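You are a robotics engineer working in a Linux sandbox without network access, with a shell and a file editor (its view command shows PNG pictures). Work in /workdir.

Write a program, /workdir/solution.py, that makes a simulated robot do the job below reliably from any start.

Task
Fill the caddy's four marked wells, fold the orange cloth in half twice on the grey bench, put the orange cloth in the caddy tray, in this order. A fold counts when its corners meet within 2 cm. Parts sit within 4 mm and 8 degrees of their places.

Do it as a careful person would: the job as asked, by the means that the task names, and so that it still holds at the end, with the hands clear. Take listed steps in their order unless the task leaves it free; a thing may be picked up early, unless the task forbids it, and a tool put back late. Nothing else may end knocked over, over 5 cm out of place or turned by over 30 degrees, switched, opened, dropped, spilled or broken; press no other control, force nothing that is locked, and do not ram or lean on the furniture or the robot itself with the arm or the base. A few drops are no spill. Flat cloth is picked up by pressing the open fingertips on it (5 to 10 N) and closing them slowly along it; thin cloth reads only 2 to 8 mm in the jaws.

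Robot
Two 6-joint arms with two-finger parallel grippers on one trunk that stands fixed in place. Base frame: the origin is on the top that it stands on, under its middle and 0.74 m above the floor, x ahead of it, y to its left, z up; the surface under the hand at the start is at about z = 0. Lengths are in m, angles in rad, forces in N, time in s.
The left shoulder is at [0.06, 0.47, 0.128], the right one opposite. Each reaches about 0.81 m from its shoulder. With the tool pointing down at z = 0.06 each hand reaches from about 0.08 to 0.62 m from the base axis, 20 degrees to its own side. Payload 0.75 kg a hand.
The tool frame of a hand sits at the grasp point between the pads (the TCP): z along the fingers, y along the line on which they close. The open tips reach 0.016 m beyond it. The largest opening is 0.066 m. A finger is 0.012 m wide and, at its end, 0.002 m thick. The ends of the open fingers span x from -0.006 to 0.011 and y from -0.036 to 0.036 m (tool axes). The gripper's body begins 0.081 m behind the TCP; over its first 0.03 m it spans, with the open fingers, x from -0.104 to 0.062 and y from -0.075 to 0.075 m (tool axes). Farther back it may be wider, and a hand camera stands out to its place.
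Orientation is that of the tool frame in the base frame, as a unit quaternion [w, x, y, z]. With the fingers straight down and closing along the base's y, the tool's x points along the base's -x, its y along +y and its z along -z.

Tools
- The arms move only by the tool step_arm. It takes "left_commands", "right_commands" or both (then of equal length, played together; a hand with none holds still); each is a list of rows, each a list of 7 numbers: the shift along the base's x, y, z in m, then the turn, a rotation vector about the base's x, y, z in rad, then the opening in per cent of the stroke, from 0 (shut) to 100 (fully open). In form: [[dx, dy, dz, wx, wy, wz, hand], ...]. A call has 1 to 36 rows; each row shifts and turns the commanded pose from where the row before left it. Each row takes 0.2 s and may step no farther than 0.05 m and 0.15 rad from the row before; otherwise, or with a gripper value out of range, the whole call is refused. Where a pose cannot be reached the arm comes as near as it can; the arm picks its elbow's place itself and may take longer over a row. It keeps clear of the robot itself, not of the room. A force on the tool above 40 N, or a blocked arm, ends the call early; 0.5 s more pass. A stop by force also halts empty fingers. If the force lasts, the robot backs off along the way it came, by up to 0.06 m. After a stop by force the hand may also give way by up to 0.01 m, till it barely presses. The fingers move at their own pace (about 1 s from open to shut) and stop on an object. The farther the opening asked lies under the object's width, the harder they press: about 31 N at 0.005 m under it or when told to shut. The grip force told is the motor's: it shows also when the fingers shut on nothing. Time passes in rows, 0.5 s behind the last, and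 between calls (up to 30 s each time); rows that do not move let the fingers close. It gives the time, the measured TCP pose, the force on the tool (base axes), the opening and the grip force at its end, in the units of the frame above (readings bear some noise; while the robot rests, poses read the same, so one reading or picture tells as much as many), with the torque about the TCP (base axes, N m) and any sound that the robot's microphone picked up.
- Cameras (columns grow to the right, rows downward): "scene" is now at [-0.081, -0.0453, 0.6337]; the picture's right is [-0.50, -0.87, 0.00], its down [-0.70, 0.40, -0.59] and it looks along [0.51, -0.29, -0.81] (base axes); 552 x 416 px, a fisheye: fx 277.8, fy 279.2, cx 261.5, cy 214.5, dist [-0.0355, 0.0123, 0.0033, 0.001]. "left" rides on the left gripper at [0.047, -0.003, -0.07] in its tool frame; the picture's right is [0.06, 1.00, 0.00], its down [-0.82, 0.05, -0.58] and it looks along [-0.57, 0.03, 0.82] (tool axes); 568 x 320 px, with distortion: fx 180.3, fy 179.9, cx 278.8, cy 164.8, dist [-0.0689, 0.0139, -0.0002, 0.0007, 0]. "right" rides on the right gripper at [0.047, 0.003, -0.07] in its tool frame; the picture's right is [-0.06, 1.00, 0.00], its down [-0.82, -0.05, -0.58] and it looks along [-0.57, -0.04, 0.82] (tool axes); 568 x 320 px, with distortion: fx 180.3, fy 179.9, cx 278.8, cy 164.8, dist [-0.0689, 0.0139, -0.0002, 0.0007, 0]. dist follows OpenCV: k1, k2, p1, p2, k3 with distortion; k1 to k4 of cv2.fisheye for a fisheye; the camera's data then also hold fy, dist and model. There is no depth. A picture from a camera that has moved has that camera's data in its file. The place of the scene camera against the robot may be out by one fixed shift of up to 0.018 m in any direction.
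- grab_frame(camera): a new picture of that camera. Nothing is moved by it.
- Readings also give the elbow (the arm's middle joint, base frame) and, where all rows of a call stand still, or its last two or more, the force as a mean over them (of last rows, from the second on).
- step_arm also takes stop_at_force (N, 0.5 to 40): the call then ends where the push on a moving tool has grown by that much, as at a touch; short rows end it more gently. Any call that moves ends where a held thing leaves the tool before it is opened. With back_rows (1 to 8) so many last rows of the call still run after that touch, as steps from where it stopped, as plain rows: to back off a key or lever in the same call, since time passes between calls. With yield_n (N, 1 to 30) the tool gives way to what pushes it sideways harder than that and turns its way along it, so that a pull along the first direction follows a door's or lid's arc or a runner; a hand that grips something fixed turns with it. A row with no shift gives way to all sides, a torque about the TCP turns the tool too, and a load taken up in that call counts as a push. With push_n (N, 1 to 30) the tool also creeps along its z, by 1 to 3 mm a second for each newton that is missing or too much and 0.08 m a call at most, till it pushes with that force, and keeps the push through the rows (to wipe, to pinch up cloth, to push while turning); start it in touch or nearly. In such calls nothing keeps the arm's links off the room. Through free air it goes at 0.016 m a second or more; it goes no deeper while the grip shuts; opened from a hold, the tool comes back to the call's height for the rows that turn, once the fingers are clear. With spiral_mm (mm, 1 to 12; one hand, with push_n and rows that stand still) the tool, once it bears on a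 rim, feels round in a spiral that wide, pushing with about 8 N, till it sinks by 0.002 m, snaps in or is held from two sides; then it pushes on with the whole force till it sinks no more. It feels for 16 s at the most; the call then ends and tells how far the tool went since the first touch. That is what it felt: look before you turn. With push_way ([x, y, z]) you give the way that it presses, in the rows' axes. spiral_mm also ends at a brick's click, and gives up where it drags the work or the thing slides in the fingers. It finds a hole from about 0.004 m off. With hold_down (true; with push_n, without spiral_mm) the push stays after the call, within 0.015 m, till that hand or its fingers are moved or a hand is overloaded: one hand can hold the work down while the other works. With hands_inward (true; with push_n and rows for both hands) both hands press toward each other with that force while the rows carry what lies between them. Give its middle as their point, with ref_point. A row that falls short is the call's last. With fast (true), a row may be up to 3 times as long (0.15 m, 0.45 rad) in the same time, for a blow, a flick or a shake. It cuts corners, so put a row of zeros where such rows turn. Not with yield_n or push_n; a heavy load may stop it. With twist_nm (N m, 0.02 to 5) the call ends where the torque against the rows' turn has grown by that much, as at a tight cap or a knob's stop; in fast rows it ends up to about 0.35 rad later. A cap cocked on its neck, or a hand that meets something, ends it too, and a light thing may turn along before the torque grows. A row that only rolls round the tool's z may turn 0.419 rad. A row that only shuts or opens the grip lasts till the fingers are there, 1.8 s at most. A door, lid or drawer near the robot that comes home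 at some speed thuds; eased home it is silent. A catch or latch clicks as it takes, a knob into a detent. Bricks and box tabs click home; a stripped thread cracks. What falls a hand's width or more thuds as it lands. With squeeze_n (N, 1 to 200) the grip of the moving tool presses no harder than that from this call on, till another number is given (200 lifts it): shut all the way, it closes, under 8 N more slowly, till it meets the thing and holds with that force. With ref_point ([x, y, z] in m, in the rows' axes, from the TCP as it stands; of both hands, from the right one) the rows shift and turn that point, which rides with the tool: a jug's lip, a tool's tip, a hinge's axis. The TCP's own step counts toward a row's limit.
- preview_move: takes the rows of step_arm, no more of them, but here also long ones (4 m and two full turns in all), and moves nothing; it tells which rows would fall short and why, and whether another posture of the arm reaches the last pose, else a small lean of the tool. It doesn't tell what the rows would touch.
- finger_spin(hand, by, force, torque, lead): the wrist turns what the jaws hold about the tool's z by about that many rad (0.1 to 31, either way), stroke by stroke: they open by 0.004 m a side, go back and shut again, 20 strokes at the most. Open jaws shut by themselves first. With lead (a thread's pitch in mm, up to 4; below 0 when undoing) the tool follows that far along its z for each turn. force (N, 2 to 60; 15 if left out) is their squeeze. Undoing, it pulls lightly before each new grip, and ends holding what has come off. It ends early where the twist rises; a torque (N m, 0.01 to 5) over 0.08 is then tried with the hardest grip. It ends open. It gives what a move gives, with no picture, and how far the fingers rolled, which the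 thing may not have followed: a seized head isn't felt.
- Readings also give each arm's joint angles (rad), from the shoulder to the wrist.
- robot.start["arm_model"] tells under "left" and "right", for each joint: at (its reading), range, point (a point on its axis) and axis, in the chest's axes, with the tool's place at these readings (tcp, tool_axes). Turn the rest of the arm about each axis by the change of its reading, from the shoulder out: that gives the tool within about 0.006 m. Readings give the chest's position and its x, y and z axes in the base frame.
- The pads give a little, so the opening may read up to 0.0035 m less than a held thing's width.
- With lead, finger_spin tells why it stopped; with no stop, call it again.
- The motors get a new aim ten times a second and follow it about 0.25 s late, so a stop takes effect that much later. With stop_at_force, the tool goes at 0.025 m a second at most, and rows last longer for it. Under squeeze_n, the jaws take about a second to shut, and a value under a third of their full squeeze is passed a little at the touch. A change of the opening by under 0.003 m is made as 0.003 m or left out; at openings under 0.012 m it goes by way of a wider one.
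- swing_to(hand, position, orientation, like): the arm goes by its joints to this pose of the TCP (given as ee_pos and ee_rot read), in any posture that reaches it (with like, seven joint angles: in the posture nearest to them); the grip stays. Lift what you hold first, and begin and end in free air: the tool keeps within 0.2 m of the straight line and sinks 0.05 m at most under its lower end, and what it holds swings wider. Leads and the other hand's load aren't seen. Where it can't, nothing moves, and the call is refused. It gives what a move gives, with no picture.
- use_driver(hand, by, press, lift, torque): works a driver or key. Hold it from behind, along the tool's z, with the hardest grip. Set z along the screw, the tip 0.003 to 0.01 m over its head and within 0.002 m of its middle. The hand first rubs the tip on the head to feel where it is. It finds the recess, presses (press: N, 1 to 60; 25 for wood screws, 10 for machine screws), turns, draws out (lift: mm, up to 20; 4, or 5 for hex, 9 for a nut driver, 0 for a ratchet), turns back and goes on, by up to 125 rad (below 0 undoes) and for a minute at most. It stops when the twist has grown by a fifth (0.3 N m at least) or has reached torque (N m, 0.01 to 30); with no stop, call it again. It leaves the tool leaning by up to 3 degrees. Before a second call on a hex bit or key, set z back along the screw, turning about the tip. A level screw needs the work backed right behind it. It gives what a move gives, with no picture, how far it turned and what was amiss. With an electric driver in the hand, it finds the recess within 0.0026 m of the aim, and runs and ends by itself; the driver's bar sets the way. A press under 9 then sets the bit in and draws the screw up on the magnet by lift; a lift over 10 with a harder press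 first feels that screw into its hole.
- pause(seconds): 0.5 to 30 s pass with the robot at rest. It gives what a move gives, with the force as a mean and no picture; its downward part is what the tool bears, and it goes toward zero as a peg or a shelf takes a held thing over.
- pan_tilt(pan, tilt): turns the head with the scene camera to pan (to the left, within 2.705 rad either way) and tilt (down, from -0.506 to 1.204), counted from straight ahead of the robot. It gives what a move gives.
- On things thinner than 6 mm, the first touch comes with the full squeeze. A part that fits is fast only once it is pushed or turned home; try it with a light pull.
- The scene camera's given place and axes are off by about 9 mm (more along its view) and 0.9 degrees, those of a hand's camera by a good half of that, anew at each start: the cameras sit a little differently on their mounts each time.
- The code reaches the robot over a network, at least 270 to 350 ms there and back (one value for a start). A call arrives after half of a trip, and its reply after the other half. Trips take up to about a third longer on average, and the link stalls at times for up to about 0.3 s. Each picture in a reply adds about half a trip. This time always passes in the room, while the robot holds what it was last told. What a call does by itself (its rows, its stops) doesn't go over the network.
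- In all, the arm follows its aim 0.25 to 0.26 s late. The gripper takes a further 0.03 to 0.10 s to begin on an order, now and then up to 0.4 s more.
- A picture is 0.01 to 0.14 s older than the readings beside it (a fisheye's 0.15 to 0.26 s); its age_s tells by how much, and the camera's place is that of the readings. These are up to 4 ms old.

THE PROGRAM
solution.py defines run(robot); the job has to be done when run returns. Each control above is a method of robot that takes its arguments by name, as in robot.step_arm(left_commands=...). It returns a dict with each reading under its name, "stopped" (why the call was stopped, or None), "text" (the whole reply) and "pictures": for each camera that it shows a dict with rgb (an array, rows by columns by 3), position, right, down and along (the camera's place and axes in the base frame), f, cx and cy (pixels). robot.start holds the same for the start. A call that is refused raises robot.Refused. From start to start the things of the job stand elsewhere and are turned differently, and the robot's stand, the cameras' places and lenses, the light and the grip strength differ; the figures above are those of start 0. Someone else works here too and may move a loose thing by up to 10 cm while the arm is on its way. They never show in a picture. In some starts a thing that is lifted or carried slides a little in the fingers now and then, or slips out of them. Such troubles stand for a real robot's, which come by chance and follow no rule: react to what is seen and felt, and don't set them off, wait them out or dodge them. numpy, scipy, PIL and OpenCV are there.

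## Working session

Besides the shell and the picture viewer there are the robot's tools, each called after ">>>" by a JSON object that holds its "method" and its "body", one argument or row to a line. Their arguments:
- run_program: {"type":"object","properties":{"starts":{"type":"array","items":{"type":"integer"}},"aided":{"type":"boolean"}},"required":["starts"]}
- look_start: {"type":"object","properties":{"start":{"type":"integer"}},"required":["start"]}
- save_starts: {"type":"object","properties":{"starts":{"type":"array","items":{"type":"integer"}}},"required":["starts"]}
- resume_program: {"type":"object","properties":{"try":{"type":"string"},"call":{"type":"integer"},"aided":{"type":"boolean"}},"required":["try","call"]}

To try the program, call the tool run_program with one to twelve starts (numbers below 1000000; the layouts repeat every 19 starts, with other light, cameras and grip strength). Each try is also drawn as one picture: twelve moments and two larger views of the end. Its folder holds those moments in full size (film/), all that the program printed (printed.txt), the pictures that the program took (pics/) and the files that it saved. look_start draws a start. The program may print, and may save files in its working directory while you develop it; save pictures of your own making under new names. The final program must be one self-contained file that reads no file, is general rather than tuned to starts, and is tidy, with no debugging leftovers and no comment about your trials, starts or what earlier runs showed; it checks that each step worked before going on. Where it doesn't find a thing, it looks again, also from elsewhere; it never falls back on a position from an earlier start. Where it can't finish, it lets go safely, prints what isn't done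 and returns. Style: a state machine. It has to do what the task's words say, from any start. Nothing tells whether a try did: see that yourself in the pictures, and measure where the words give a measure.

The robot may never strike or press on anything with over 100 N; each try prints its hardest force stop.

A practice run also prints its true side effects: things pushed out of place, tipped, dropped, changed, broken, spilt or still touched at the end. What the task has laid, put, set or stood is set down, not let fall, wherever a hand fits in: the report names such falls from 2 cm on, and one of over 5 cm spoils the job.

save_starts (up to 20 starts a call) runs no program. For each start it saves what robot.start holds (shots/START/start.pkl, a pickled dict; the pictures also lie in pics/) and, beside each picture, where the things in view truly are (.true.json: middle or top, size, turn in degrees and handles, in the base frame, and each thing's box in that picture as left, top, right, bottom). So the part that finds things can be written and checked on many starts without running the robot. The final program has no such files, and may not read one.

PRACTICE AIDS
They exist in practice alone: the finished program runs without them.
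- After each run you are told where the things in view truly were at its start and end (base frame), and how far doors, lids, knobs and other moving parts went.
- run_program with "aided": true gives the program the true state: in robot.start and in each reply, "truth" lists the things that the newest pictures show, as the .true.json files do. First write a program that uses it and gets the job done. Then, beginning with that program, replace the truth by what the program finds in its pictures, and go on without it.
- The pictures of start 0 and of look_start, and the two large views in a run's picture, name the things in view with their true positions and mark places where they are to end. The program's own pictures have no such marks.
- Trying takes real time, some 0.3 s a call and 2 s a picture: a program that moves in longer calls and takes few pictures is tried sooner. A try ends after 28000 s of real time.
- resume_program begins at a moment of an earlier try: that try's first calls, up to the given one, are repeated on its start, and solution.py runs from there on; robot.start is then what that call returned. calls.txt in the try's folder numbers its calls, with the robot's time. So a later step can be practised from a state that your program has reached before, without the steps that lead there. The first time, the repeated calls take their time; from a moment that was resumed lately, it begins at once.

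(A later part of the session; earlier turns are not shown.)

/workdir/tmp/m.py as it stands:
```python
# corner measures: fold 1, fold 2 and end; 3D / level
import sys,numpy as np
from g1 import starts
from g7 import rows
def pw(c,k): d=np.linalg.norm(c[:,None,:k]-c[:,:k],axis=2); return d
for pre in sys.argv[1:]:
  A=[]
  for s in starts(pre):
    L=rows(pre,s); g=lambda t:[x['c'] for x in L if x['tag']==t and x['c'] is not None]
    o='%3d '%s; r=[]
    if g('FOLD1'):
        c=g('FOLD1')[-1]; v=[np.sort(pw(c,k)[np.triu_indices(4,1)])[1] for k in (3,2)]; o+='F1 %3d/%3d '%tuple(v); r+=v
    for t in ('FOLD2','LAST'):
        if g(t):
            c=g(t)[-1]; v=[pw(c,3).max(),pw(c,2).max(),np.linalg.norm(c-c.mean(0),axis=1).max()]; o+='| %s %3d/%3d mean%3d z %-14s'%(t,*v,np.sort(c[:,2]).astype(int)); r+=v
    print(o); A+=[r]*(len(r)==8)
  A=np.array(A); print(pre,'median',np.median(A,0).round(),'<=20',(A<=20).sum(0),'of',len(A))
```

>>> {"method": "run_program", "body": {
  "starts": [57,59,61,62,64,66,68,69,71,72,73,74],
  "aided": true
}}

```text
start 57: the program ran to its end; ended at 783 s after 422 calls; force stops 0; side effects: none; picture: runs/085_start57/film.png
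truly, at the start (base frame, m): teal caddy middle [0.366, -0.29, 0.014], turned 100.0 degrees; small spray bottle middle [0.309, -0.126, 0.05], turned 103.0 degrees; lens brush middle [0.147, -0.05, 0.048], turned -56.0 degrees; swab tube middle [0.412, -0.039, 0.04], turned 85.0 degrees; air duster can middle [0.234, -0.057, 0.05], turned -129.0 degrees; orange cloth middle [0.376, 0.066, 0.02], its own corners [[0.321, 0.141, 0.009], [0.358, 0.075, 0.003], [0.33, 0.041, 0.01], [0.476, 0.121, 0.001]], 26% lying open; grey bench top [0.341, -0.125, 0.0], turned -90.0 degrees; caddy tray top [0.394, -0.285, 0.004], turned 100.0 degrees; white panel meter middle [0.326, -0.46, 0.021], turned -90.0 degrees; grey panel meter middle [0.406, -0.46, 0.021], turned -90.0 degrees; black panel meter middle [0.246, -0.46, 0.021], turned -90.0 degrees; red mushroom head middle [0.364, -0.538, 0.013], turned -90.0 degrees; yellow patch lead middle [0.326, 0.334, 0.003]; black pointer knob middle [0.298, -0.538, 0.01], turned -90.0 degrees; blue pointer knob middle [0.237, -0.538, 0.01], turned -90.0 degrees; purple patch lead middle [0.238, 0.334, 0.003]
truly, at the end (base frame, m): teal caddy middle [0.367, -0.289, 0.014], turned 100.0 degrees; small spray bottle middle [0.283, -0.379, 0.054], turned 114.0 degrees; lens brush middle [0.274, -0.331, 0.052], turned -58.0 degrees; swab tube middle [0.267, -0.285, 0.044], turned 70.0 degrees; air duster can middle [0.257, -0.235, 0.054], turned -161.0 degrees; orange cloth middle [0.383, -0.31, 0.012], its own corners [[0.431, -0.238, 0.027], [0.435, -0.245, 0.006], [0.421, -0.242, 0.005], [0.419, -0.257, 0.015]], 24% lying open; grey bench top [0.341, -0.125, 0.0], turned -90.0 degrees; caddy tray top [0.394, -0.285, 0.004],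 turned 100.0 degrees; black panel meter middle [0.246, -0.46, 0.021], turned -90.0 degrees; white panel meter middle [0.326, -0.46, 0.021], turned -90.0 degrees; purple network plug middle [0.217, 0.47, 0.007], turned 0.0 degrees; blue pointer knob middle [0.237, -0.538, 0.01], turned -90.0 degrees; green network plug middle [0.217, 0.551, 0.007], turned -180.0 degrees; purple network plug middle [0.259, 0.47, 0.007], turned 0.0 degrees; green network plug middle [0.259, 0.551, 0.007], turned -180.0 degrees; black pointer knob middle [0.298, -0.538, 0.01], turned -90.0 degrees
Done.

start 59: the program ran to its end; ended at 703 s after 378 calls; force stops 0; side effects: none; picture: runs/085_start59/film.png
truly, at the start (base frame, m): teal caddy middle [0.348, -0.215, 0.014], turned -91.0 degrees; small spray bottle middle [0.213, 0.121, 0.05], turned -128.0 degrees; lens brush middle [0.494, -0.028, 0.048], turned 159.0 degrees; swab tube middle [0.298, -0.034, 0.04], turned 46.0 degrees; air duster can middle [0.218, -0.021, 0.05], turned -30.0 degrees; orange cloth middle [0.363, 0.215, 0.019], its own corners [[0.291, 0.273, 0.012], [0.35, 0.22, 0.001], [0.323, 0.176, 0.025], [0.419, 0.305, 0.001]], 29% lying open; grey bench top [0.341, -0.025, 0.0], turned -90.0 degrees; caddy tray top [0.321, -0.214, 0.004], turned -91.0 degrees; white panel meter middle [0.326, -0.36, 0.021], turned -90.0 degrees; black panel meter middle [0.246, -0.36, 0.021], turned -90.0 degrees; grey panel meter middle [0.406, -0.36, 0.021], turned -90.0 degrees; red mushroom head middle [0.364, -0.438, 0.013], turned -90.0 degrees; black pointer knob middle [0.298, -0.438, 0.01], turned -90.0 degrees; blue pointer knob middle [0.237, -0.438, 0.01], turned -90.0 degrees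; yellow stop collar middle [0.441, -0.443, 0.005], turned -90.0 degrees; yellow patch lead middle [0.325, 0.434, 0.003]
truly, at the end (base frame, m): teal caddy middle [0.348, -0.215, 0.014], turned -91.0 degrees; small spray bottle middle [0.448, -0.142, 0.054], turned -128.0 degrees; lens brush middle [0.447, -0.19, 0.052], turned -154.0 degrees; swab tube middle [0.447, -0.237, 0.044], turned -19.0 degrees; air duster can middle [0.446, -0.288, 0.054], turned -41.0 degrees; orange cloth middle [0.31, -0.23, 0.011], its own corners [[0.399, -0.188, 0.01], [0.345, -0.176, 0.028], [0.379, -0.168, 0.008], [0.374, -0.161, 0.007]], 26% lying open; grey bench top [0.341, -0.025, 0.0], turned -90.0 degrees; caddy tray top [0.321, -0.214, 0.004], turned -91.0 degrees; blue pointer knob middle [0.237, -0.438, 0.01], turned -90.0 degrees; black pointer knob middle [0.298, -0.438, 0.01], turned -90.0 degrees; black panel meter middle [0.246, -0.36, 0.021], turned -90.0 degrees; purple patch lead middle [0.237, 0.434, 0.003]; purple network plug middle [0.217, 0.57, 0.007], turned 0.0 degrees; purple network plug middle [0.259, 0.57, 0.007], turned 0.0 degrees; red mushroom head middle [0.364, -0.438, 0.013], turned -90.0 degrees; white panel meter middle [0.326, -0.36, 0.021], turned -90.0 degrees
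Done.

start 61: the program ran to its end; ended at 785 s after 417 calls; force stops 0; side effects: none; picture: runs/085_start61/film.png
truly, at the start (base frame, m): teal caddy middle [0.451, -0.165, 0.014], turned -95.0 degrees; small spray bottle middle [0.354, 0.017, 0.05], turned -80.0 degrees; lens brush middle [0.122, 0.057, 0.048], turned -86.0 degrees; swab tube middle [0.27, -0.082, 0.04], turned 108.0 degrees; air duster can middle [0.193, -0.052, 0.05], turned -31.0 degrees; orange cloth middle [0.365, 0.173, 0.019], its own corners [[0.302, 0.259, 0.037], [0.347, 0.176, 0.001], [0.317, 0.125, 0.022], [0.415, 0.273, 0.001]], 30% lying open; grey bench top [0.341, -0.025, 0.0], turned -90.0 degrees; caddy tray top [0.423, -0.162, 0.004], turned -95.0 degrees; white panel meter middle [0.326, -0.36, 0.021], turned -90.0 degrees; black panel meter middle [0.246, -0.36, 0.021], turned -90.0 degrees; grey panel meter middle [0.406, -0.36, 0.021], turned -90.0 degrees; black pointer knob middle [0.298, -0.438, 0.01], turned -90.0 degrees; red mushroom head middle [0.364, -0.438, 0.013], turned -90.0 degrees; blue pointer knob middle [0.237, -0.438, 0.01], turned -90.0 degrees; yellow stop collar middle [0.441, -0.443, 0.005], turned -90.0 degrees; yellow patch lead middle [0.325, 0.434, 0.003]
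truly, at the end (base frame, m): teal caddy middle [0.451, -0.165, 0.014], turned -95.0 degrees; small spray bottle middle [0.556, -0.099, 0.054], turned -114.0 degrees; lens brush middle [0.552, -0.148, 0.052], turned -158.0 degrees; swab tube middle [0.548, -0.193, 0.044], turned 99.0 degrees; air duster can middle [0.543, -0.245, 0.054], turned -43.0 degrees; orange cloth middle [0.414, -0.143, 0.013], its own corners [[0.43, -0.019, 0.013], [0.476, -0.155, 0.005], [0.466, -0.214, 0.018], [0.483, -0.076, 0.021]], 32% lying open; grey bench top [0.341, -0.025, 0.0], turned -90.0 degrees; caddy tray top [0.424, -0.162, 0.004], turned -95.0 degrees; blue pointer knob middle [0.237, -0.438, 0.01], turned -90.0 degrees; black pointer knob middle [0.298, -0.438, 0.01], turned -90.0 degrees; purple network plug middle [0.217, 0.57, 0.007], turned 0.0 degrees; purple network plug middle [0.259, 0.57, 0.007], turned 0.0 degrees; purple patch lead middle [0.237, 0.434, 0.003]; black panel meter middle [0.246, -0.36, 0.021], turned -90.0 degrees; yellow network plug middle [0.305, 0.57, 0.007], turned 0.0 degrees; red mushroom head middle [0.364, -0.438, 0.013], turned -90.0 degrees
Not done: the cloth is not in the tray

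start 62: the program ran to its end; ended at 778 s after 419 calls; force stops 0; side effects: none; picture: runs/085_start62/film.png
truly, at the start (base frame, m): teal caddy middle [0.449, -0.206, 0.014], turned -92.0 degrees; small spray bottle middle [0.387, -0.008, 0.05], turned 25.0 degrees; lens brush middle [0.494, -0.052, 0.048], turned 148.0 degrees; swab tube middle [0.449, 0.084, 0.04], turned 126.0 degrees; air duster can middle [0.182, -0.18, 0.05], turned -43.0 degrees; orange cloth middle [0.29, 0.153, 0.018], its own corners [[0.251, 0.25, 0.025], [0.272, 0.165, 0.001], [0.245, 0.1, 0.018], [0.325, 0.252, 0.001]], 28% lying open; grey bench top [0.341, -0.025, 0.0], turned -90.0 degrees; caddy tray top [0.422, -0.205, 0.004], turned -92.0 degrees; white panel meter middle [0.326, -0.36, 0.021], turned -90.0 degrees; black panel meter middle [0.246, -0.36, 0.021], turned -90.0 degrees; grey panel meter middle [0.406, -0.36, 0.021], turned -90.0 degrees; red mushroom head middle [0.364, -0.438, 0.013], turned -90.0 degrees; black pointer knob middle [0.298, -0.438, 0.01], turned -90.0 degrees; blue pointer knob middle [0.237, -0.438, 0.01], turned -90.0 degrees; yellow stop collar middle [0.441, -0.443, 0.005], turned -90.0 degrees; yellow patch lead middle [0.326, 0.434, 0.003]
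truly, at the end (base frame, m): teal caddy middle [0.449, -0.206, 0.014], turned -92.0 degrees; small spray bottle middle [0.552, -0.135, 0.054], turned -2.0 degrees; lens brush middle [0.548, -0.185, 0.052], turned 168.0 degrees; swab tube middle [0.546, -0.23, 0.044], turned 85.0 degrees; air duster can middle [0.545, -0.282, 0.054], turned -45.0 degrees; orange cloth middle [0.413, -0.203, 0.01], its own corners [[0.472, -0.15, 0.024], [0.478, -0.144, 0.018], [0.482, -0.14, 0.012], [0.481, -0.144, 0.005]], 24% lying open; grey bench top [0.341, -0.025, 0.0], turned -90.0 degrees; caddy tray top [0.422, -0.205, 0.004], turned -92.0 degrees; blue pointer knob middle [0.237, -0.438, 0.01], turned -90.0 degrees; black pointer knob middle [0.298, -0.438, 0.01], turned -90.0 degrees; purple network plug middle [0.217, 0.569, 0.007], turned 0.0 degrees; purple patch lead middle [0.238, 0.434, 0.003]; purple network plug middle [0.259, 0.569, 0.007], turned 0.0 degrees; black panel meter middle [0.246, -0.36, 0.021], turned -90.0 degrees; red mushroom head middle [0.364, -0.438, 0.013], turned -90.0 degrees; yellow network plug middle [0.305, 0.569, 0.007], turned 0.0 degrees
Done.

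start 64: the program ran to its end; ended at 759 s after 412 calls; force stops 1, the hardest at 40 N; side effects: none; picture: runs/085_start64/film.png
truly, at the start (base frame, m): teal caddy middle [0.529, -0.148, 0.014], turned 85.0 degrees; small spray bottle middle [0.457, 0.096, 0.05], turned 63.0 degrees; lens brush middle [0.273, -0.11, 0.048], turned 42.0 degrees; swab tube middle [0.235, -0.026, 0.04], turned -132.0 degrees; air duster can middle [0.123, -0.139, 0.05], turned 26.0 degrees; orange cloth middle [0.307, 0.12, 0.019], its own corners [[0.244, 0.206, 0.03], [0.286, 0.12, 0.001], [0.255, 0.084, 0.006], [0.375, 0.183, 0.001]], 26% lying open; grey bench top [0.341, -0.025, 0.0], turned -90.0 degrees; caddy tray top [0.557, -0.151, 0.004], turned 85.0 degrees; white panel meter middle [0.326, -0.36, 0.021], turned -90.0 degrees; black panel meter middle [0.246, -0.36, 0.021], turned -90.0 degrees; grey panel meter middle [0.406, -0.36, 0.021], turned -90.0 degrees; yellow patch lead middle [0.326, 0.434, 0.003]; purple patch lead middle [0.238, 0.434, 0.003]; red mushroom head middle [0.364, -0.438, 0.013], turned -90.0 degrees; black pointer knob middle [0.298, -0.438, 0.01], turned -90.0 degrees; blue pointer knob middle [0.237, -0.438, 0.01], turned -90.0 degrees
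truly, at the end (base frame, m): teal caddy middle [0.529, -0.148, 0.014], turned 85.0 degrees; small spray bottle middle [0.424, -0.211, 0.054], turned 41.0 degrees; lens brush middle [0.43, -0.163, 0.052], turned 46.0 degrees; swab tube middle [0.433, -0.118, 0.044], turned -135.0 degrees; air duster can middle [0.439, -0.065, 0.054], turned -6.0 degrees; orange cloth middle [0.548, -0.156, 0.011], its own corners [[0.604, -0.075, 0.006], [0.612, -0.106, 0.008], [0.607, -0.097, 0.005], [0.59, -0.07, 0.008]], 26% lying open; grey bench top [0.341, -0.025, 0.0], turned -90.0 degrees; caddy tray top [0.557, -0.151, 0.004], turned 85.0 degrees; blue pointer knob middle [0.237, -0.438, 0.01], turned -90.0 degrees; black pointer knob middle [0.298, -0.438, 0.01], turned -90.0 degrees; purple network plug middle [0.217, 0.569, 0.007], turned 0.0 degrees; black panel meter middle [0.246, -0.36, 0.021], turned -90.0 degrees; purple network plug middle [0.259, 0.569, 0.007], turned 0.0 degrees; purple patch lead middle [0.238, 0.434, 0.003]; red mushroom head middle [0.364, -0.438, 0.013], turned -90.0 degrees; white panel meter middle [0.326, -0.36, 0.021], turned -90.0 degrees
Done.

start 66: the program ran to its end; ended at 736 s after 398 calls; force stops 0; side effects: none; picture: runs/085_start66/film.png
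truly, at the start (base frame, m): teal caddy middle [0.327, -0.187, 0.014], turned -86.0 degrees; small spray bottle middle [0.492, -0.134, 0.05], turned 58.0 degrees; lens brush middle [0.098, -0.083, 0.048], turned -86.0 degrees; swab tube middle [0.178, 0.065, 0.04], turned 120.0 degrees; air duster can middle [0.498, -0.023, 0.05], turned -6.0 degrees; orange cloth middle [0.371, 0.208, 0.02], its own corners [[0.322, 0.284, 0.006], [0.36, 0.205, 0.001], [0.314, 0.182, 0.006], [0.446, 0.281, 0.001]], 24% lying open; grey bench top [0.341, -0.025, 0.0], turned -90.0 degrees; caddy tray top [0.299, -0.188, 0.004], turned -86.0 degrees; white panel meter middle [0.326, -0.36, 0.021], turned -90.0 degrees; black panel meter middle [0.246, -0.36, 0.021], turned -90.0 degrees; grey panel meter middle [0.406, -0.36, 0.021], turned -90.0 degrees; black pointer knob middle [0.298, -0.438, 0.01], turned -90.0 degrees; red mushroom head middle [0.364, -0.438, 0.013], turned -90.0 degrees; blue pointer knob middle [0.237, -0.438, 0.01], turned -90.0 degrees; yellow stop collar middle [0.441, -0.443, 0.005], turned -90.0 degrees; yellow patch lead middle [0.326, 0.434, 0.003]
truly, at the end (base frame, m): teal caddy middle [0.327, -0.187, 0.014], turned -86.0 degrees; small spray bottle middle [0.42, -0.105, 0.054], turned 43.0 degrees; lens brush middle [0.422, -0.155, 0.052], turned -106.0 degrees; swab tube middle [0.427, -0.2, 0.044], turned 102.0 degrees; air duster can middle [0.429, -0.252, 0.054], turned -34.0 degrees; orange cloth middle [0.304, -0.199, 0.011], its own corners [[0.35, -0.136, 0.013], [0.37, -0.132, 0.019], [0.35, -0.121, 0.01], [0.367, -0.133, 0.005]], 24% lying open; grey bench top [0.341, -0.025, 0.0], turned -90.0 degrees; caddy tray top [0.299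, -0.188, 0.004], turned -86.0 degrees; blue pointer knob middle [0.237, -0.438, 0.01], turned -90.0 degrees; black pointer knob middle [0.298, -0.438, 0.01], turned -90.0 degrees; black panel meter middle [0.246, -0.36, 0.021], turned -90.0 degrees; purple network plug middle [0.217, 0.569, 0.007], turned 0.0 degrees; purple patch lead middle [0.238, 0.434, 0.003]; red mushroom head middle [0.364, -0.438, 0.013], turned -90.0 degrees; white panel meter middle [0.326, -0.36, 0.021], turned -90.0 degrees; purple network plug middle [0.259, 0.569, 0.007], turned 0.0 degrees
Done.

start 68: the program ran to its end; ended at 894 s after 472 calls; force stops 1, the hardest at 40 N; side effects: none; picture: runs/085_start68/film.png
truly, at the start (base frame, m): teal caddy middle [0.283, -0.191, 0.014], turned -82.0 degrees; small spray bottle middle [0.184, 0.095, 0.05], turned -57.0 degrees; lens brush middle [0.475, 0.086, 0.048], turned -14.0 degrees; swab tube middle [0.483, -0.114, 0.04], turned -50.0 degrees; air duster can middle [0.363, -0.024, 0.05], turned -63.0 degrees; orange cloth middle [0.363, 0.191, 0.02], its own corners [[0.298, 0.258, 0.015], [0.345, 0.192, 0.001], [0.309, 0.155, 0.001], [0.442, 0.245, 0.001]], 24% lying open; grey bench top [0.341, -0.025, 0.0], turned -90.0 degrees; caddy tray top [0.256, -0.195, 0.004], turned -82.0 degrees; white panel meter middle [0.326, -0.36, 0.021], turned -90.0 degrees; black panel meter middle [0.246, -0.36, 0.021], turned -90.0 degrees; grey panel meter middle [0.406, -0.36, 0.021], turned -90.0 degrees; red mushroom head middle [0.364, -0.438, 0.013], turned -90.0 degrees; black pointer knob middle [0.298, -0.438, 0.01], turned -90.0 degrees; yellow patch lead middle [0.326, 0.434, 0.003]; blue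 pointer knob middle [0.237, -0.438, 0.01], turned -90.0 degrees; purple patch lead middle [0.238, 0.434, 0.003]
truly, at the end (base frame, m): teal caddy middle [0.283, -0.191, 0.014], turned -82.0 degrees; small spray bottle middle [0.37, -0.104, 0.054], turned -95.0 degrees; lens brush middle [0.378, -0.154, 0.052], turned -28.0 degrees; swab tube middle [0.384, -0.198, 0.044], turned -50.0 degrees; air duster can middle [0.39, -0.249, 0.054], turned -74.0 degrees; orange cloth middle [0.252, -0.197, 0.009], its own corners [[0.294, -0.116, 0.017], [0.308, -0.129, 0.005], [0.308, -0.127, 0.006], [0.304, -0.118, 0.012]], 26% lying open; grey bench top [0.341, -0.025, 0.0], turned -90.0 degrees; caddy tray top [0.256, -0.195, 0.004], turned -82.0 degrees; blue pointer knob middle [0.237, -0.438, 0.01], turned -90.0 degrees; black pointer knob middle [0.298, -0.438, 0.01], turned -90.0 degrees; black panel meter middle [0.246, -0.36, 0.021], turned -90.0 degrees; purple network plug middle [0.217, 0.569, 0.007], turned 0.0 degrees; purple patch lead middle [0.238, 0.434, 0.003]; purple network plug middle [0.259, 0.569, 0.007], turned 0.0 degrees; red mushroom head middle [0.364, -0.438, 0.013], turned -90.0 degrees; white panel meter middle [0.326, -0.36, 0.021], turned -90.0 degrees
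Done.

start 69: the program ran to its end; ended at 664 s after 378 calls; force stops 2, the hardest at 41 N; side effects: none; picture: runs/085_start69/film.png
truly, at the start (base frame, m): teal caddy middle [0.333, -0.15, 0.014], turned -88.0 degrees; small spray bottle middle [0.425, 0.03, 0.05], turned 118.0 degrees; lens brush middle [0.367, 0.043, 0.048], turned 144.0 degrees; swab tube middle [0.267, 0.153, 0.04], turned 179.0 degrees; air duster can middle [0.295, 0.084, 0.05], turned 105.0 degrees; orange cloth middle [0.363, 0.211, 0.019], its own corners [[0.293, 0.271, 0.013], [0.349, 0.213, 0.001], [0.311, 0.169, 0.011], [0.437, 0.275, 0.003]], 24% lying open; grey bench top [0.341, 0.025, 0.0], turned -90.0 degrees; caddy tray top [0.305, -0.151, 0.004], turned -88.0 degrees; white panel meter middle [0.326, -0.31, 0.021], turned -90.0 degrees; grey panel meter middle [0.406, -0.31, 0.021], turned -90.0 degrees; black panel meter middle [0.246, -0.31, 0.021], turned -90.0 degrees; yellow patch lead middle [0.325, 0.484, 0.003]; purple patch lead middle [0.237, 0.484, 0.003]; red mushroom head middle [0.364, -0.388, 0.013], turned -90.0 degrees; black pointer knob middle [0.298, -0.388, 0.01], turned -90.0 degrees; blue pointer knob middle [0.237, -0.388, 0.01], turned -90.0 degrees
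truly, at the end (base frame, m): teal caddy middle [0.287, 0.117, 0.014], turned 174.0 degrees; small spray bottle middle [0.351, 0.011, 0.054], turned -16.0 degrees; lens brush middle [0.301, 0.016, 0.052], turned 60.0 degrees; swab tube middle [0.255, 0.021, 0.044], turned 39.0 degrees; air duster can middle [0.205, 0.027, 0.054], turned 4.0 degrees; orange cloth middle [0.376, 0.254, 0.017], its own corners [[0.434, 0.348, 0.005], [0.483, 0.218, 0.001], [0.451, 0.284, 0.001], [0.219, 0.281, 0.001]], 37% lying open; grey bench top [0.341, 0.025, 0.0], turned -90.0 degrees; caddy tray top [0.29, 0.144, 0.004], turned 174.0 degrees; purple patch lead middle [0.237, 0.484, 0.003]; blue pointer knob middle [0.237, -0.388, 0.01], turned -90.0 degrees; black pointer knob middle [0.298, -0.388, 0.01], turned -90.0 degrees; yellow patch lead middle [0.325, 0.484, 0.003]; purple network plug middle [0.217, 0.62, 0.007], turned 0.0 degrees; red mushroom head middle [0.364, -0.388, 0.013], turned -90.0 degrees; purple network plug middle [0.259, 0.62, 0.007], turned 0.0 degrees; black panel meter middle [0.246, -0.31, 0.021], turned -90.0 degrees
Not done: the cloth is not folded twice; the cloth is not in the tray

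start 71: the program ran to its end; ended at 741 s after 392 calls; force stops 1, the hardest at 40 N; side effects: none; picture: runs/085_start71/film.png
truly, at the start (base frame, m): teal caddy middle [0.295, -0.151, 0.014], turned -90.0 degrees; small spray bottle middle [0.337, 0.062, 0.05], turned -97.0 degrees; lens brush middle [0.397, 0.099, 0.048], turned -120.0 degrees; swab tube middle [0.52, 0.0, 0.04], turned 117.0 degrees; air duster can middle [0.23, 0.008, 0.05], turned 141.0 degrees; orange cloth middle [0.381, 0.261, 0.02], its own corners [[0.3, 0.298, 0.019], [0.354, 0.262, 0.003], [0.353, 0.197, 0.015], [0.416, 0.362, 0.001]], 28% lying open; grey bench top [0.341, 0.025, 0.0], turned -90.0 degrees; caddy tray top [0.267, -0.151, 0.004], turned -90.0 degrees; white panel meter middle [0.326, -0.31, 0.021], turned -90.0 degrees; grey panel meter middle [0.406, -0.31, 0.021], turned -90.0 degrees; black panel meter middle [0.246, -0.31, 0.021], turned -90.0 degrees; red mushroom head middle [0.364, -0.388, 0.013], turned -90.0 degrees; black pointer knob middle [0.298, -0.388, 0.01], turned -90.0 degrees; blue pointer knob middle [0.237, -0.388, 0.01], turned -90.0 degrees; yellow stop collar middle [0.441, -0.393, 0.005], turned -90.0 degrees; yellow patch lead middle [0.325, 0.484, 0.003]
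truly, at the end (base frame, m): teal caddy middle [0.295, -0.151, 0.014], turned -90.0 degrees; small spray bottle middle [0.394, -0.077, 0.054], turned -122.0 degrees; lens brush middle [0.392, -0.125, 0.052], turned -125.0 degrees; swab tube middle [0.392, -0.171, 0.044], turned 125.0 degrees; air duster can middle [0.392, -0.223, 0.054], turned 131.0 degrees; orange cloth middle [0.268, -0.151, 0.011], its own corners [[0.33, -0.085, 0.012], [0.32, -0.084, 0.022], [0.326, -0.073, 0.008], [0.328, -0.085, 0.007]], 25% lying open; grey bench top [0.341, 0.025, 0.0], turned -90.0 degrees; caddy tray top [0.267, -0.151, 0.004], turned -90.0 degrees; purple patch lead middle [0.237, 0.484, 0.003]; blue pointer knob middle [0.237, -0.388, 0.01], turned -90.0 degrees; black pointer knob middle [0.298, -0.388, 0.01], turned -90.0 degrees; yellow patch lead middle [0.325, 0.484, 0.003]; purple network plug middle [0.217, 0.62, 0.007], turned 0.0 degrees; purple network plug middle [0.259, 0.62, 0.007], turned 0.0 degrees; red mushroom head middle [0.364, -0.388, 0.013], turned -90.0 degrees; black panel meter middle [0.246, -0.31, 0.021], turned -90.0 degrees
Done.

start 72: the program ran to its end; ended at 669 s after 356 calls; force stops 0; side effects: none; picture: runs/085_start72/film.png
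truly, at the start (base frame, m): teal caddy middle [0.395, -0.271, 0.014], turned -77.0 degrees; small spray bottle middle [0.394, -0.099, 0.05], turned 68.0 degrees; lens brush middle [0.18, -0.262, 0.048], turned 64.0 degrees; swab tube middle [0.214, -0.124, 0.04], turned 91.0 degrees; air duster can middle [0.206, -0.189, 0.05], turned 176.0 degrees; orange cloth middle [0.371, 0.09, 0.018], its own corners [[0.28, 0.131, 0.017], [0.322, 0.093, 0.001], [0.361, 0.042, 0.017], [0.425, 0.198, 0.001]], 32% lying open; grey bench top [0.341, -0.125, 0.0], turned -90.0 degrees; caddy tray top [0.368, -0.277, 0.004], turned -77.0 degrees; white panel meter middle [0.326, -0.46, 0.021], turned -90.0 degrees; grey panel meter middle [0.406, -0.46, 0.021], turned -90.0 degrees; black panel meter middle [0.246, -0.46, 0.021], turned -90.0 degrees; red mushroom head middle [0.364, -0.538, 0.013], turned -90.0 degrees; black pointer knob middle [0.298, -0.538, 0.01], turned -90.0 degrees; yellow stop collar middle [0.441, -0.543, 0.005], turned -90.0 degrees; blue pointer knob middle [0.237, -0.538, 0.01], turned -90.0 degrees; yellow patch lead middle [0.326, 0.334, 0.003]
truly, at the end (base frame, m): teal caddy middle [0.395, -0.271, 0.014], turned -77.0 degrees; small spray bottle middle [0.474, -0.176, 0.054], turned 62.0 degrees; lens brush middle [0.485, -0.224, 0.052], turned 78.0 degrees; swab tube middle [0.496, -0.268, 0.044], turned 106.0 degrees; air duster can middle [0.508, -0.32, 0.054], turned -172.0 degrees; orange cloth middle [0.375, -0.279, 0.01], its own corners [[0.431, -0.203, 0.005], [0.418, -0.218, 0.005], [0.423, -0.208, 0.015], [0.425, -0.196, 0.014]], 27% lying open; grey bench top [0.341, -0.125, 0.0], turned -90.0 degrees; caddy tray top [0.368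, -0.277, 0.004], turned -77.0 degrees; black panel meter middle [0.246, -0.46, 0.021], turned -90.0 degrees; white panel meter middle [0.326, -0.46, 0.021], turned -90.0 degrees; purple network plug middle [0.217, 0.469, 0.007], turned 0.0 degrees; purple network plug middle [0.259, 0.469, 0.007], turned 0.0 degrees; blue pointer knob middle [0.237, -0.538, 0.01], turned -90.0 degrees; green network plug middle [0.217, 0.551, 0.007], turned 180.0 degrees; black pointer knob middle [0.298, -0.538, 0.01], turned -90.0 degrees; green network plug middle [0.259, 0.551, 0.007], turned 180.0 degrees
Done.

start 73: the program ran to its end; ended at 963 s after 517 calls; force stops 0; side effects: none; picture: runs/085_start73/film.png
truly, at the start (base frame, m): teal caddy middle [0.322, -0.179, 0.014], turned -85.0 degrees; small spray bottle middle [0.227, 0.073, 0.05], turned 87.0 degrees; lens brush middle [0.358, -0.008, 0.048], turned -158.0 degrees; swab tube middle [0.427, -0.011, 0.04], turned 175.0 degrees; air duster can middle [0.141, -0.032, 0.05], turned -3.0 degrees; orange cloth middle [0.388, 0.184, 0.019], its own corners [[0.3, 0.239, 0.022], [0.367, 0.189, 0.001], [0.359, 0.126, 0.012], [0.447, 0.275, 0.001]], 29% lying open; grey bench top [0.341, -0.025, 0.0], turned -90.0 degrees; caddy tray top [0.294, -0.181, 0.004], turned -85.0 degrees; white panel meter middle [0.326, -0.36, 0.021], turned -90.0 degrees; black panel meter middle [0.246, -0.36, 0.021], turned -90.0 degrees; grey panel meter middle [0.406, -0.36, 0.021], turned -90.0 degrees; black pointer knob middle [0.298, -0.438, 0.01], turned -90.0 degrees; red mushroom head middle [0.364, -0.438, 0.013], turned -90.0 degrees; blue pointer knob middle [0.237, -0.438, 0.01], turned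 -90.0 degrees; yellow patch lead middle [0.325, 0.434, 0.003]; purple patch lead middle [0.237, 0.434, 0.003]
truly, at the end (base frame, m): teal caddy middle [0.322, -0.179, 0.014], turned -85.0 degrees; small spray bottle middle [0.415, -0.097, 0.054], turned 49.0 degrees; lens brush middle [0.417, -0.146, 0.052], turned -127.0 degrees; swab tube middle [0.421, -0.191, 0.044], turned -124.0 degrees; air duster can middle [0.425, -0.244, 0.054], turned -18.0 degrees; orange cloth middle [0.346, 0.133, 0.002], its own corners [[0.216, -0.017, 0.003], [0.205, 0.257, 0.001], [0.474, 0.28, 0.004], [0.482, 0.015, 0.001]], 93% lying open; grey bench top [0.341, -0.025, 0.0], turned -90.0 degrees; caddy tray top [0.294, -0.181, 0.004], turned -85.0 degrees; yellow patch lead middle [0.325, 0.434, 0.003]; purple patch lead middle [0.237, 0.434, 0.003]; yellow network plug middle [0.347, 0.57, 0.007], turned 0.0 degrees; yellow network plug middle [0.305, 0.57, 0.007], turned 0.0 degrees; patch chart middle [0.614, 0.61, 0.133], turned -90.0 degrees; purple network plug middle [0.259, 0.57, 0.007], turned 0.0 degrees; black panel meter middle [0.246, -0.36, 0.021], turned -90.0 degrees; white panel meter middle [0.326, -0.36, 0.021], turned -90.0 degrees
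Not done: the cloth is not folded twice; the cloth is not in the tray

start 74: the program ran to its end; ended at 888 s after 445 calls; force stops 0; side effects: none; picture: runs/085_start74/film.png
truly, at the start (base frame, m): teal caddy middle [0.307, -0.144, 0.014], turned -79.0 degrees; small spray bottle middle [0.519, -0.038, 0.05], turned -24.0 degrees; lens brush middle [0.255, 0.113, 0.048], turned 115.0 degrees; swab tube middle [0.304, 0.053, 0.04], turned -46.0 degrees; air duster can middle [0.209, 0.048, 0.05], turned 170.0 degrees; orange cloth middle [0.393, 0.251, 0.02], its own corners [[0.309, 0.291, 0.01], [0.362, 0.243, 0.001], [0.367, 0.22, 0.011], [0.486, 0.321, 0.001]], 27% lying open; grey bench top [0.341, 0.025, 0.0], turned -90.0 degrees; caddy tray top [0.28, -0.149, 0.004], turned -79.0 degrees; white panel meter middle [0.326, -0.31, 0.021], turned -90.0 degrees; grey panel meter middle [0.406, -0.31, 0.021], turned -90.0 degrees; black panel meter middle [0.246, -0.31, 0.021], turned -90.0 degrees; red mushroom head middle [0.364, -0.388, 0.013], turned -90.0 degrees; black pointer knob middle [0.298, -0.388, 0.01], turned -90.0 degrees; blue pointer knob middle [0.237, -0.388, 0.01], turned -90.0 degrees; yellow stop collar middle [0.441, -0.393, 0.005], turned -90.0 degrees; yellow patch lead middle [0.326, 0.484, 0.003]
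truly, at the end (base frame, m): teal caddy middle [0.307, -0.144, 0.014], turned -79.0 degrees; small spray bottle middle [0.389, -0.051, 0.054], turned 21.0 degrees; lens brush middle [0.398, -0.099, 0.052], turned -171.0 degrees; swab tube middle [0.408, -0.144, 0.044], turned -85.0 degrees; air duster can middle [0.259, 0.02, 0.05], turned 153.0 degrees; orange cloth middle [0.393, 0.251, 0.02], its own corners [[0.309, 0.291, 0.01], [0.362, 0.243, 0.001], [0.367, 0.22, 0.011], [0.486, 0.321, 0.001]], 27% lying open; grey bench top [0.341, 0.025, 0.0], turned -90.0 degrees; caddy tray top [0.28, -0.149, 0.004], turned -79.0 degrees; purple patch lead middle [0.238, 0.484, 0.003]; blue pointer knob middle [0.237, -0.388, 0.01], turned -90.0 degrees; black pointer knob middle [0.298, -0.388, 0.01], turned -90.0 degrees; purple network plug middle [0.217, 0.619, 0.007], turned 0.0 degrees; red mushroom head middle [0.364, -0.388, 0.013], turned -90.0 degrees; yellow patch lead middle [0.326, 0.484, 0.003]; purple network plug middle [0.259, 0.619, 0.007], turned 0.0 degrees; black panel meter middle [0.246, -0.31, 0.021], turned -90.0 degrees
Not done: the air duster is not in its well; the cloth is not folded twice; the cloth is not in the tray
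```

```bash
cd /workdir; ls runs | grep 085; cd tmp; python m.py 085
```

```text
085_start57
085_start59
085_start61
085_start62
085_start64
085_start66
085_start68
085_start69
085_start71
085_start72
085_start73
085_start74
 57 F1  16/ 16 | FOLD2  22/ 16 mean 14 z [ 1  1  9 21] | LAST  25/ 22 mean 16 z [ 5  6 15 27] 
 59 F1  24/ 24 | FOLD2 130/130 mean 93 z [ 1  2  9 10] | LAST  58/ 55 mean 32 z [ 7  8 10 28] 
 61 F1  67/ 67 | FOLD2  85/ 85 mean 53 z [1 4 5 5]     | LAST 198/198 mean102 z [ 5 13 18 21] 
 62 F1  14/  4 | FOLD2  24/ 18 mean 13 z [ 1  8 16 17] | LAST  21/ 14 mean 12 z [ 5 12 18 24] 
 64 F1  19/ 17 | FOLD2  37/ 37 mean 20 z [1 3 3 3]     | LAST  42/ 42 mean 21 z [5 6 8 8]     
 66 F1  25/ 20 | FOLD2  27/ 27 mean 15 z [1 1 6 9]     | LAST  24/ 22 mean 13 z [ 5 10 13 19] 
 68 F1  14/ 14 | FOLD2  27/ 24 mean 15 z [ 1  1  6 13] | LAST  22/ 19 mean 13 z [ 5  6 12 17] 
 69 | LAST 271/271 mean177 z [1 1 1 5]     
 71 F1  10/  9 | FOLD2  13/ 10 mean  8 z [ 4  4  6 12] | LAST  18/ 12 mean 11 z [ 7  8 12 22] 
 72 F1  23/ 23 | FOLD2  27/ 26 mean 16 z [1 3 8 9]     | LAST  24/ 23 mean 14 z [ 5  5 14 15] 
 73 | LAST 393/393 mean197 z [1 1 3 4]     
 74 | LAST 179/179 mean117 z [ 1  1 10 11] 
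085 median [19. 17. 27. 27. 15. 25. 23. 14.] <=20 [5 5 1 3 6 1 3 6] of 9
```

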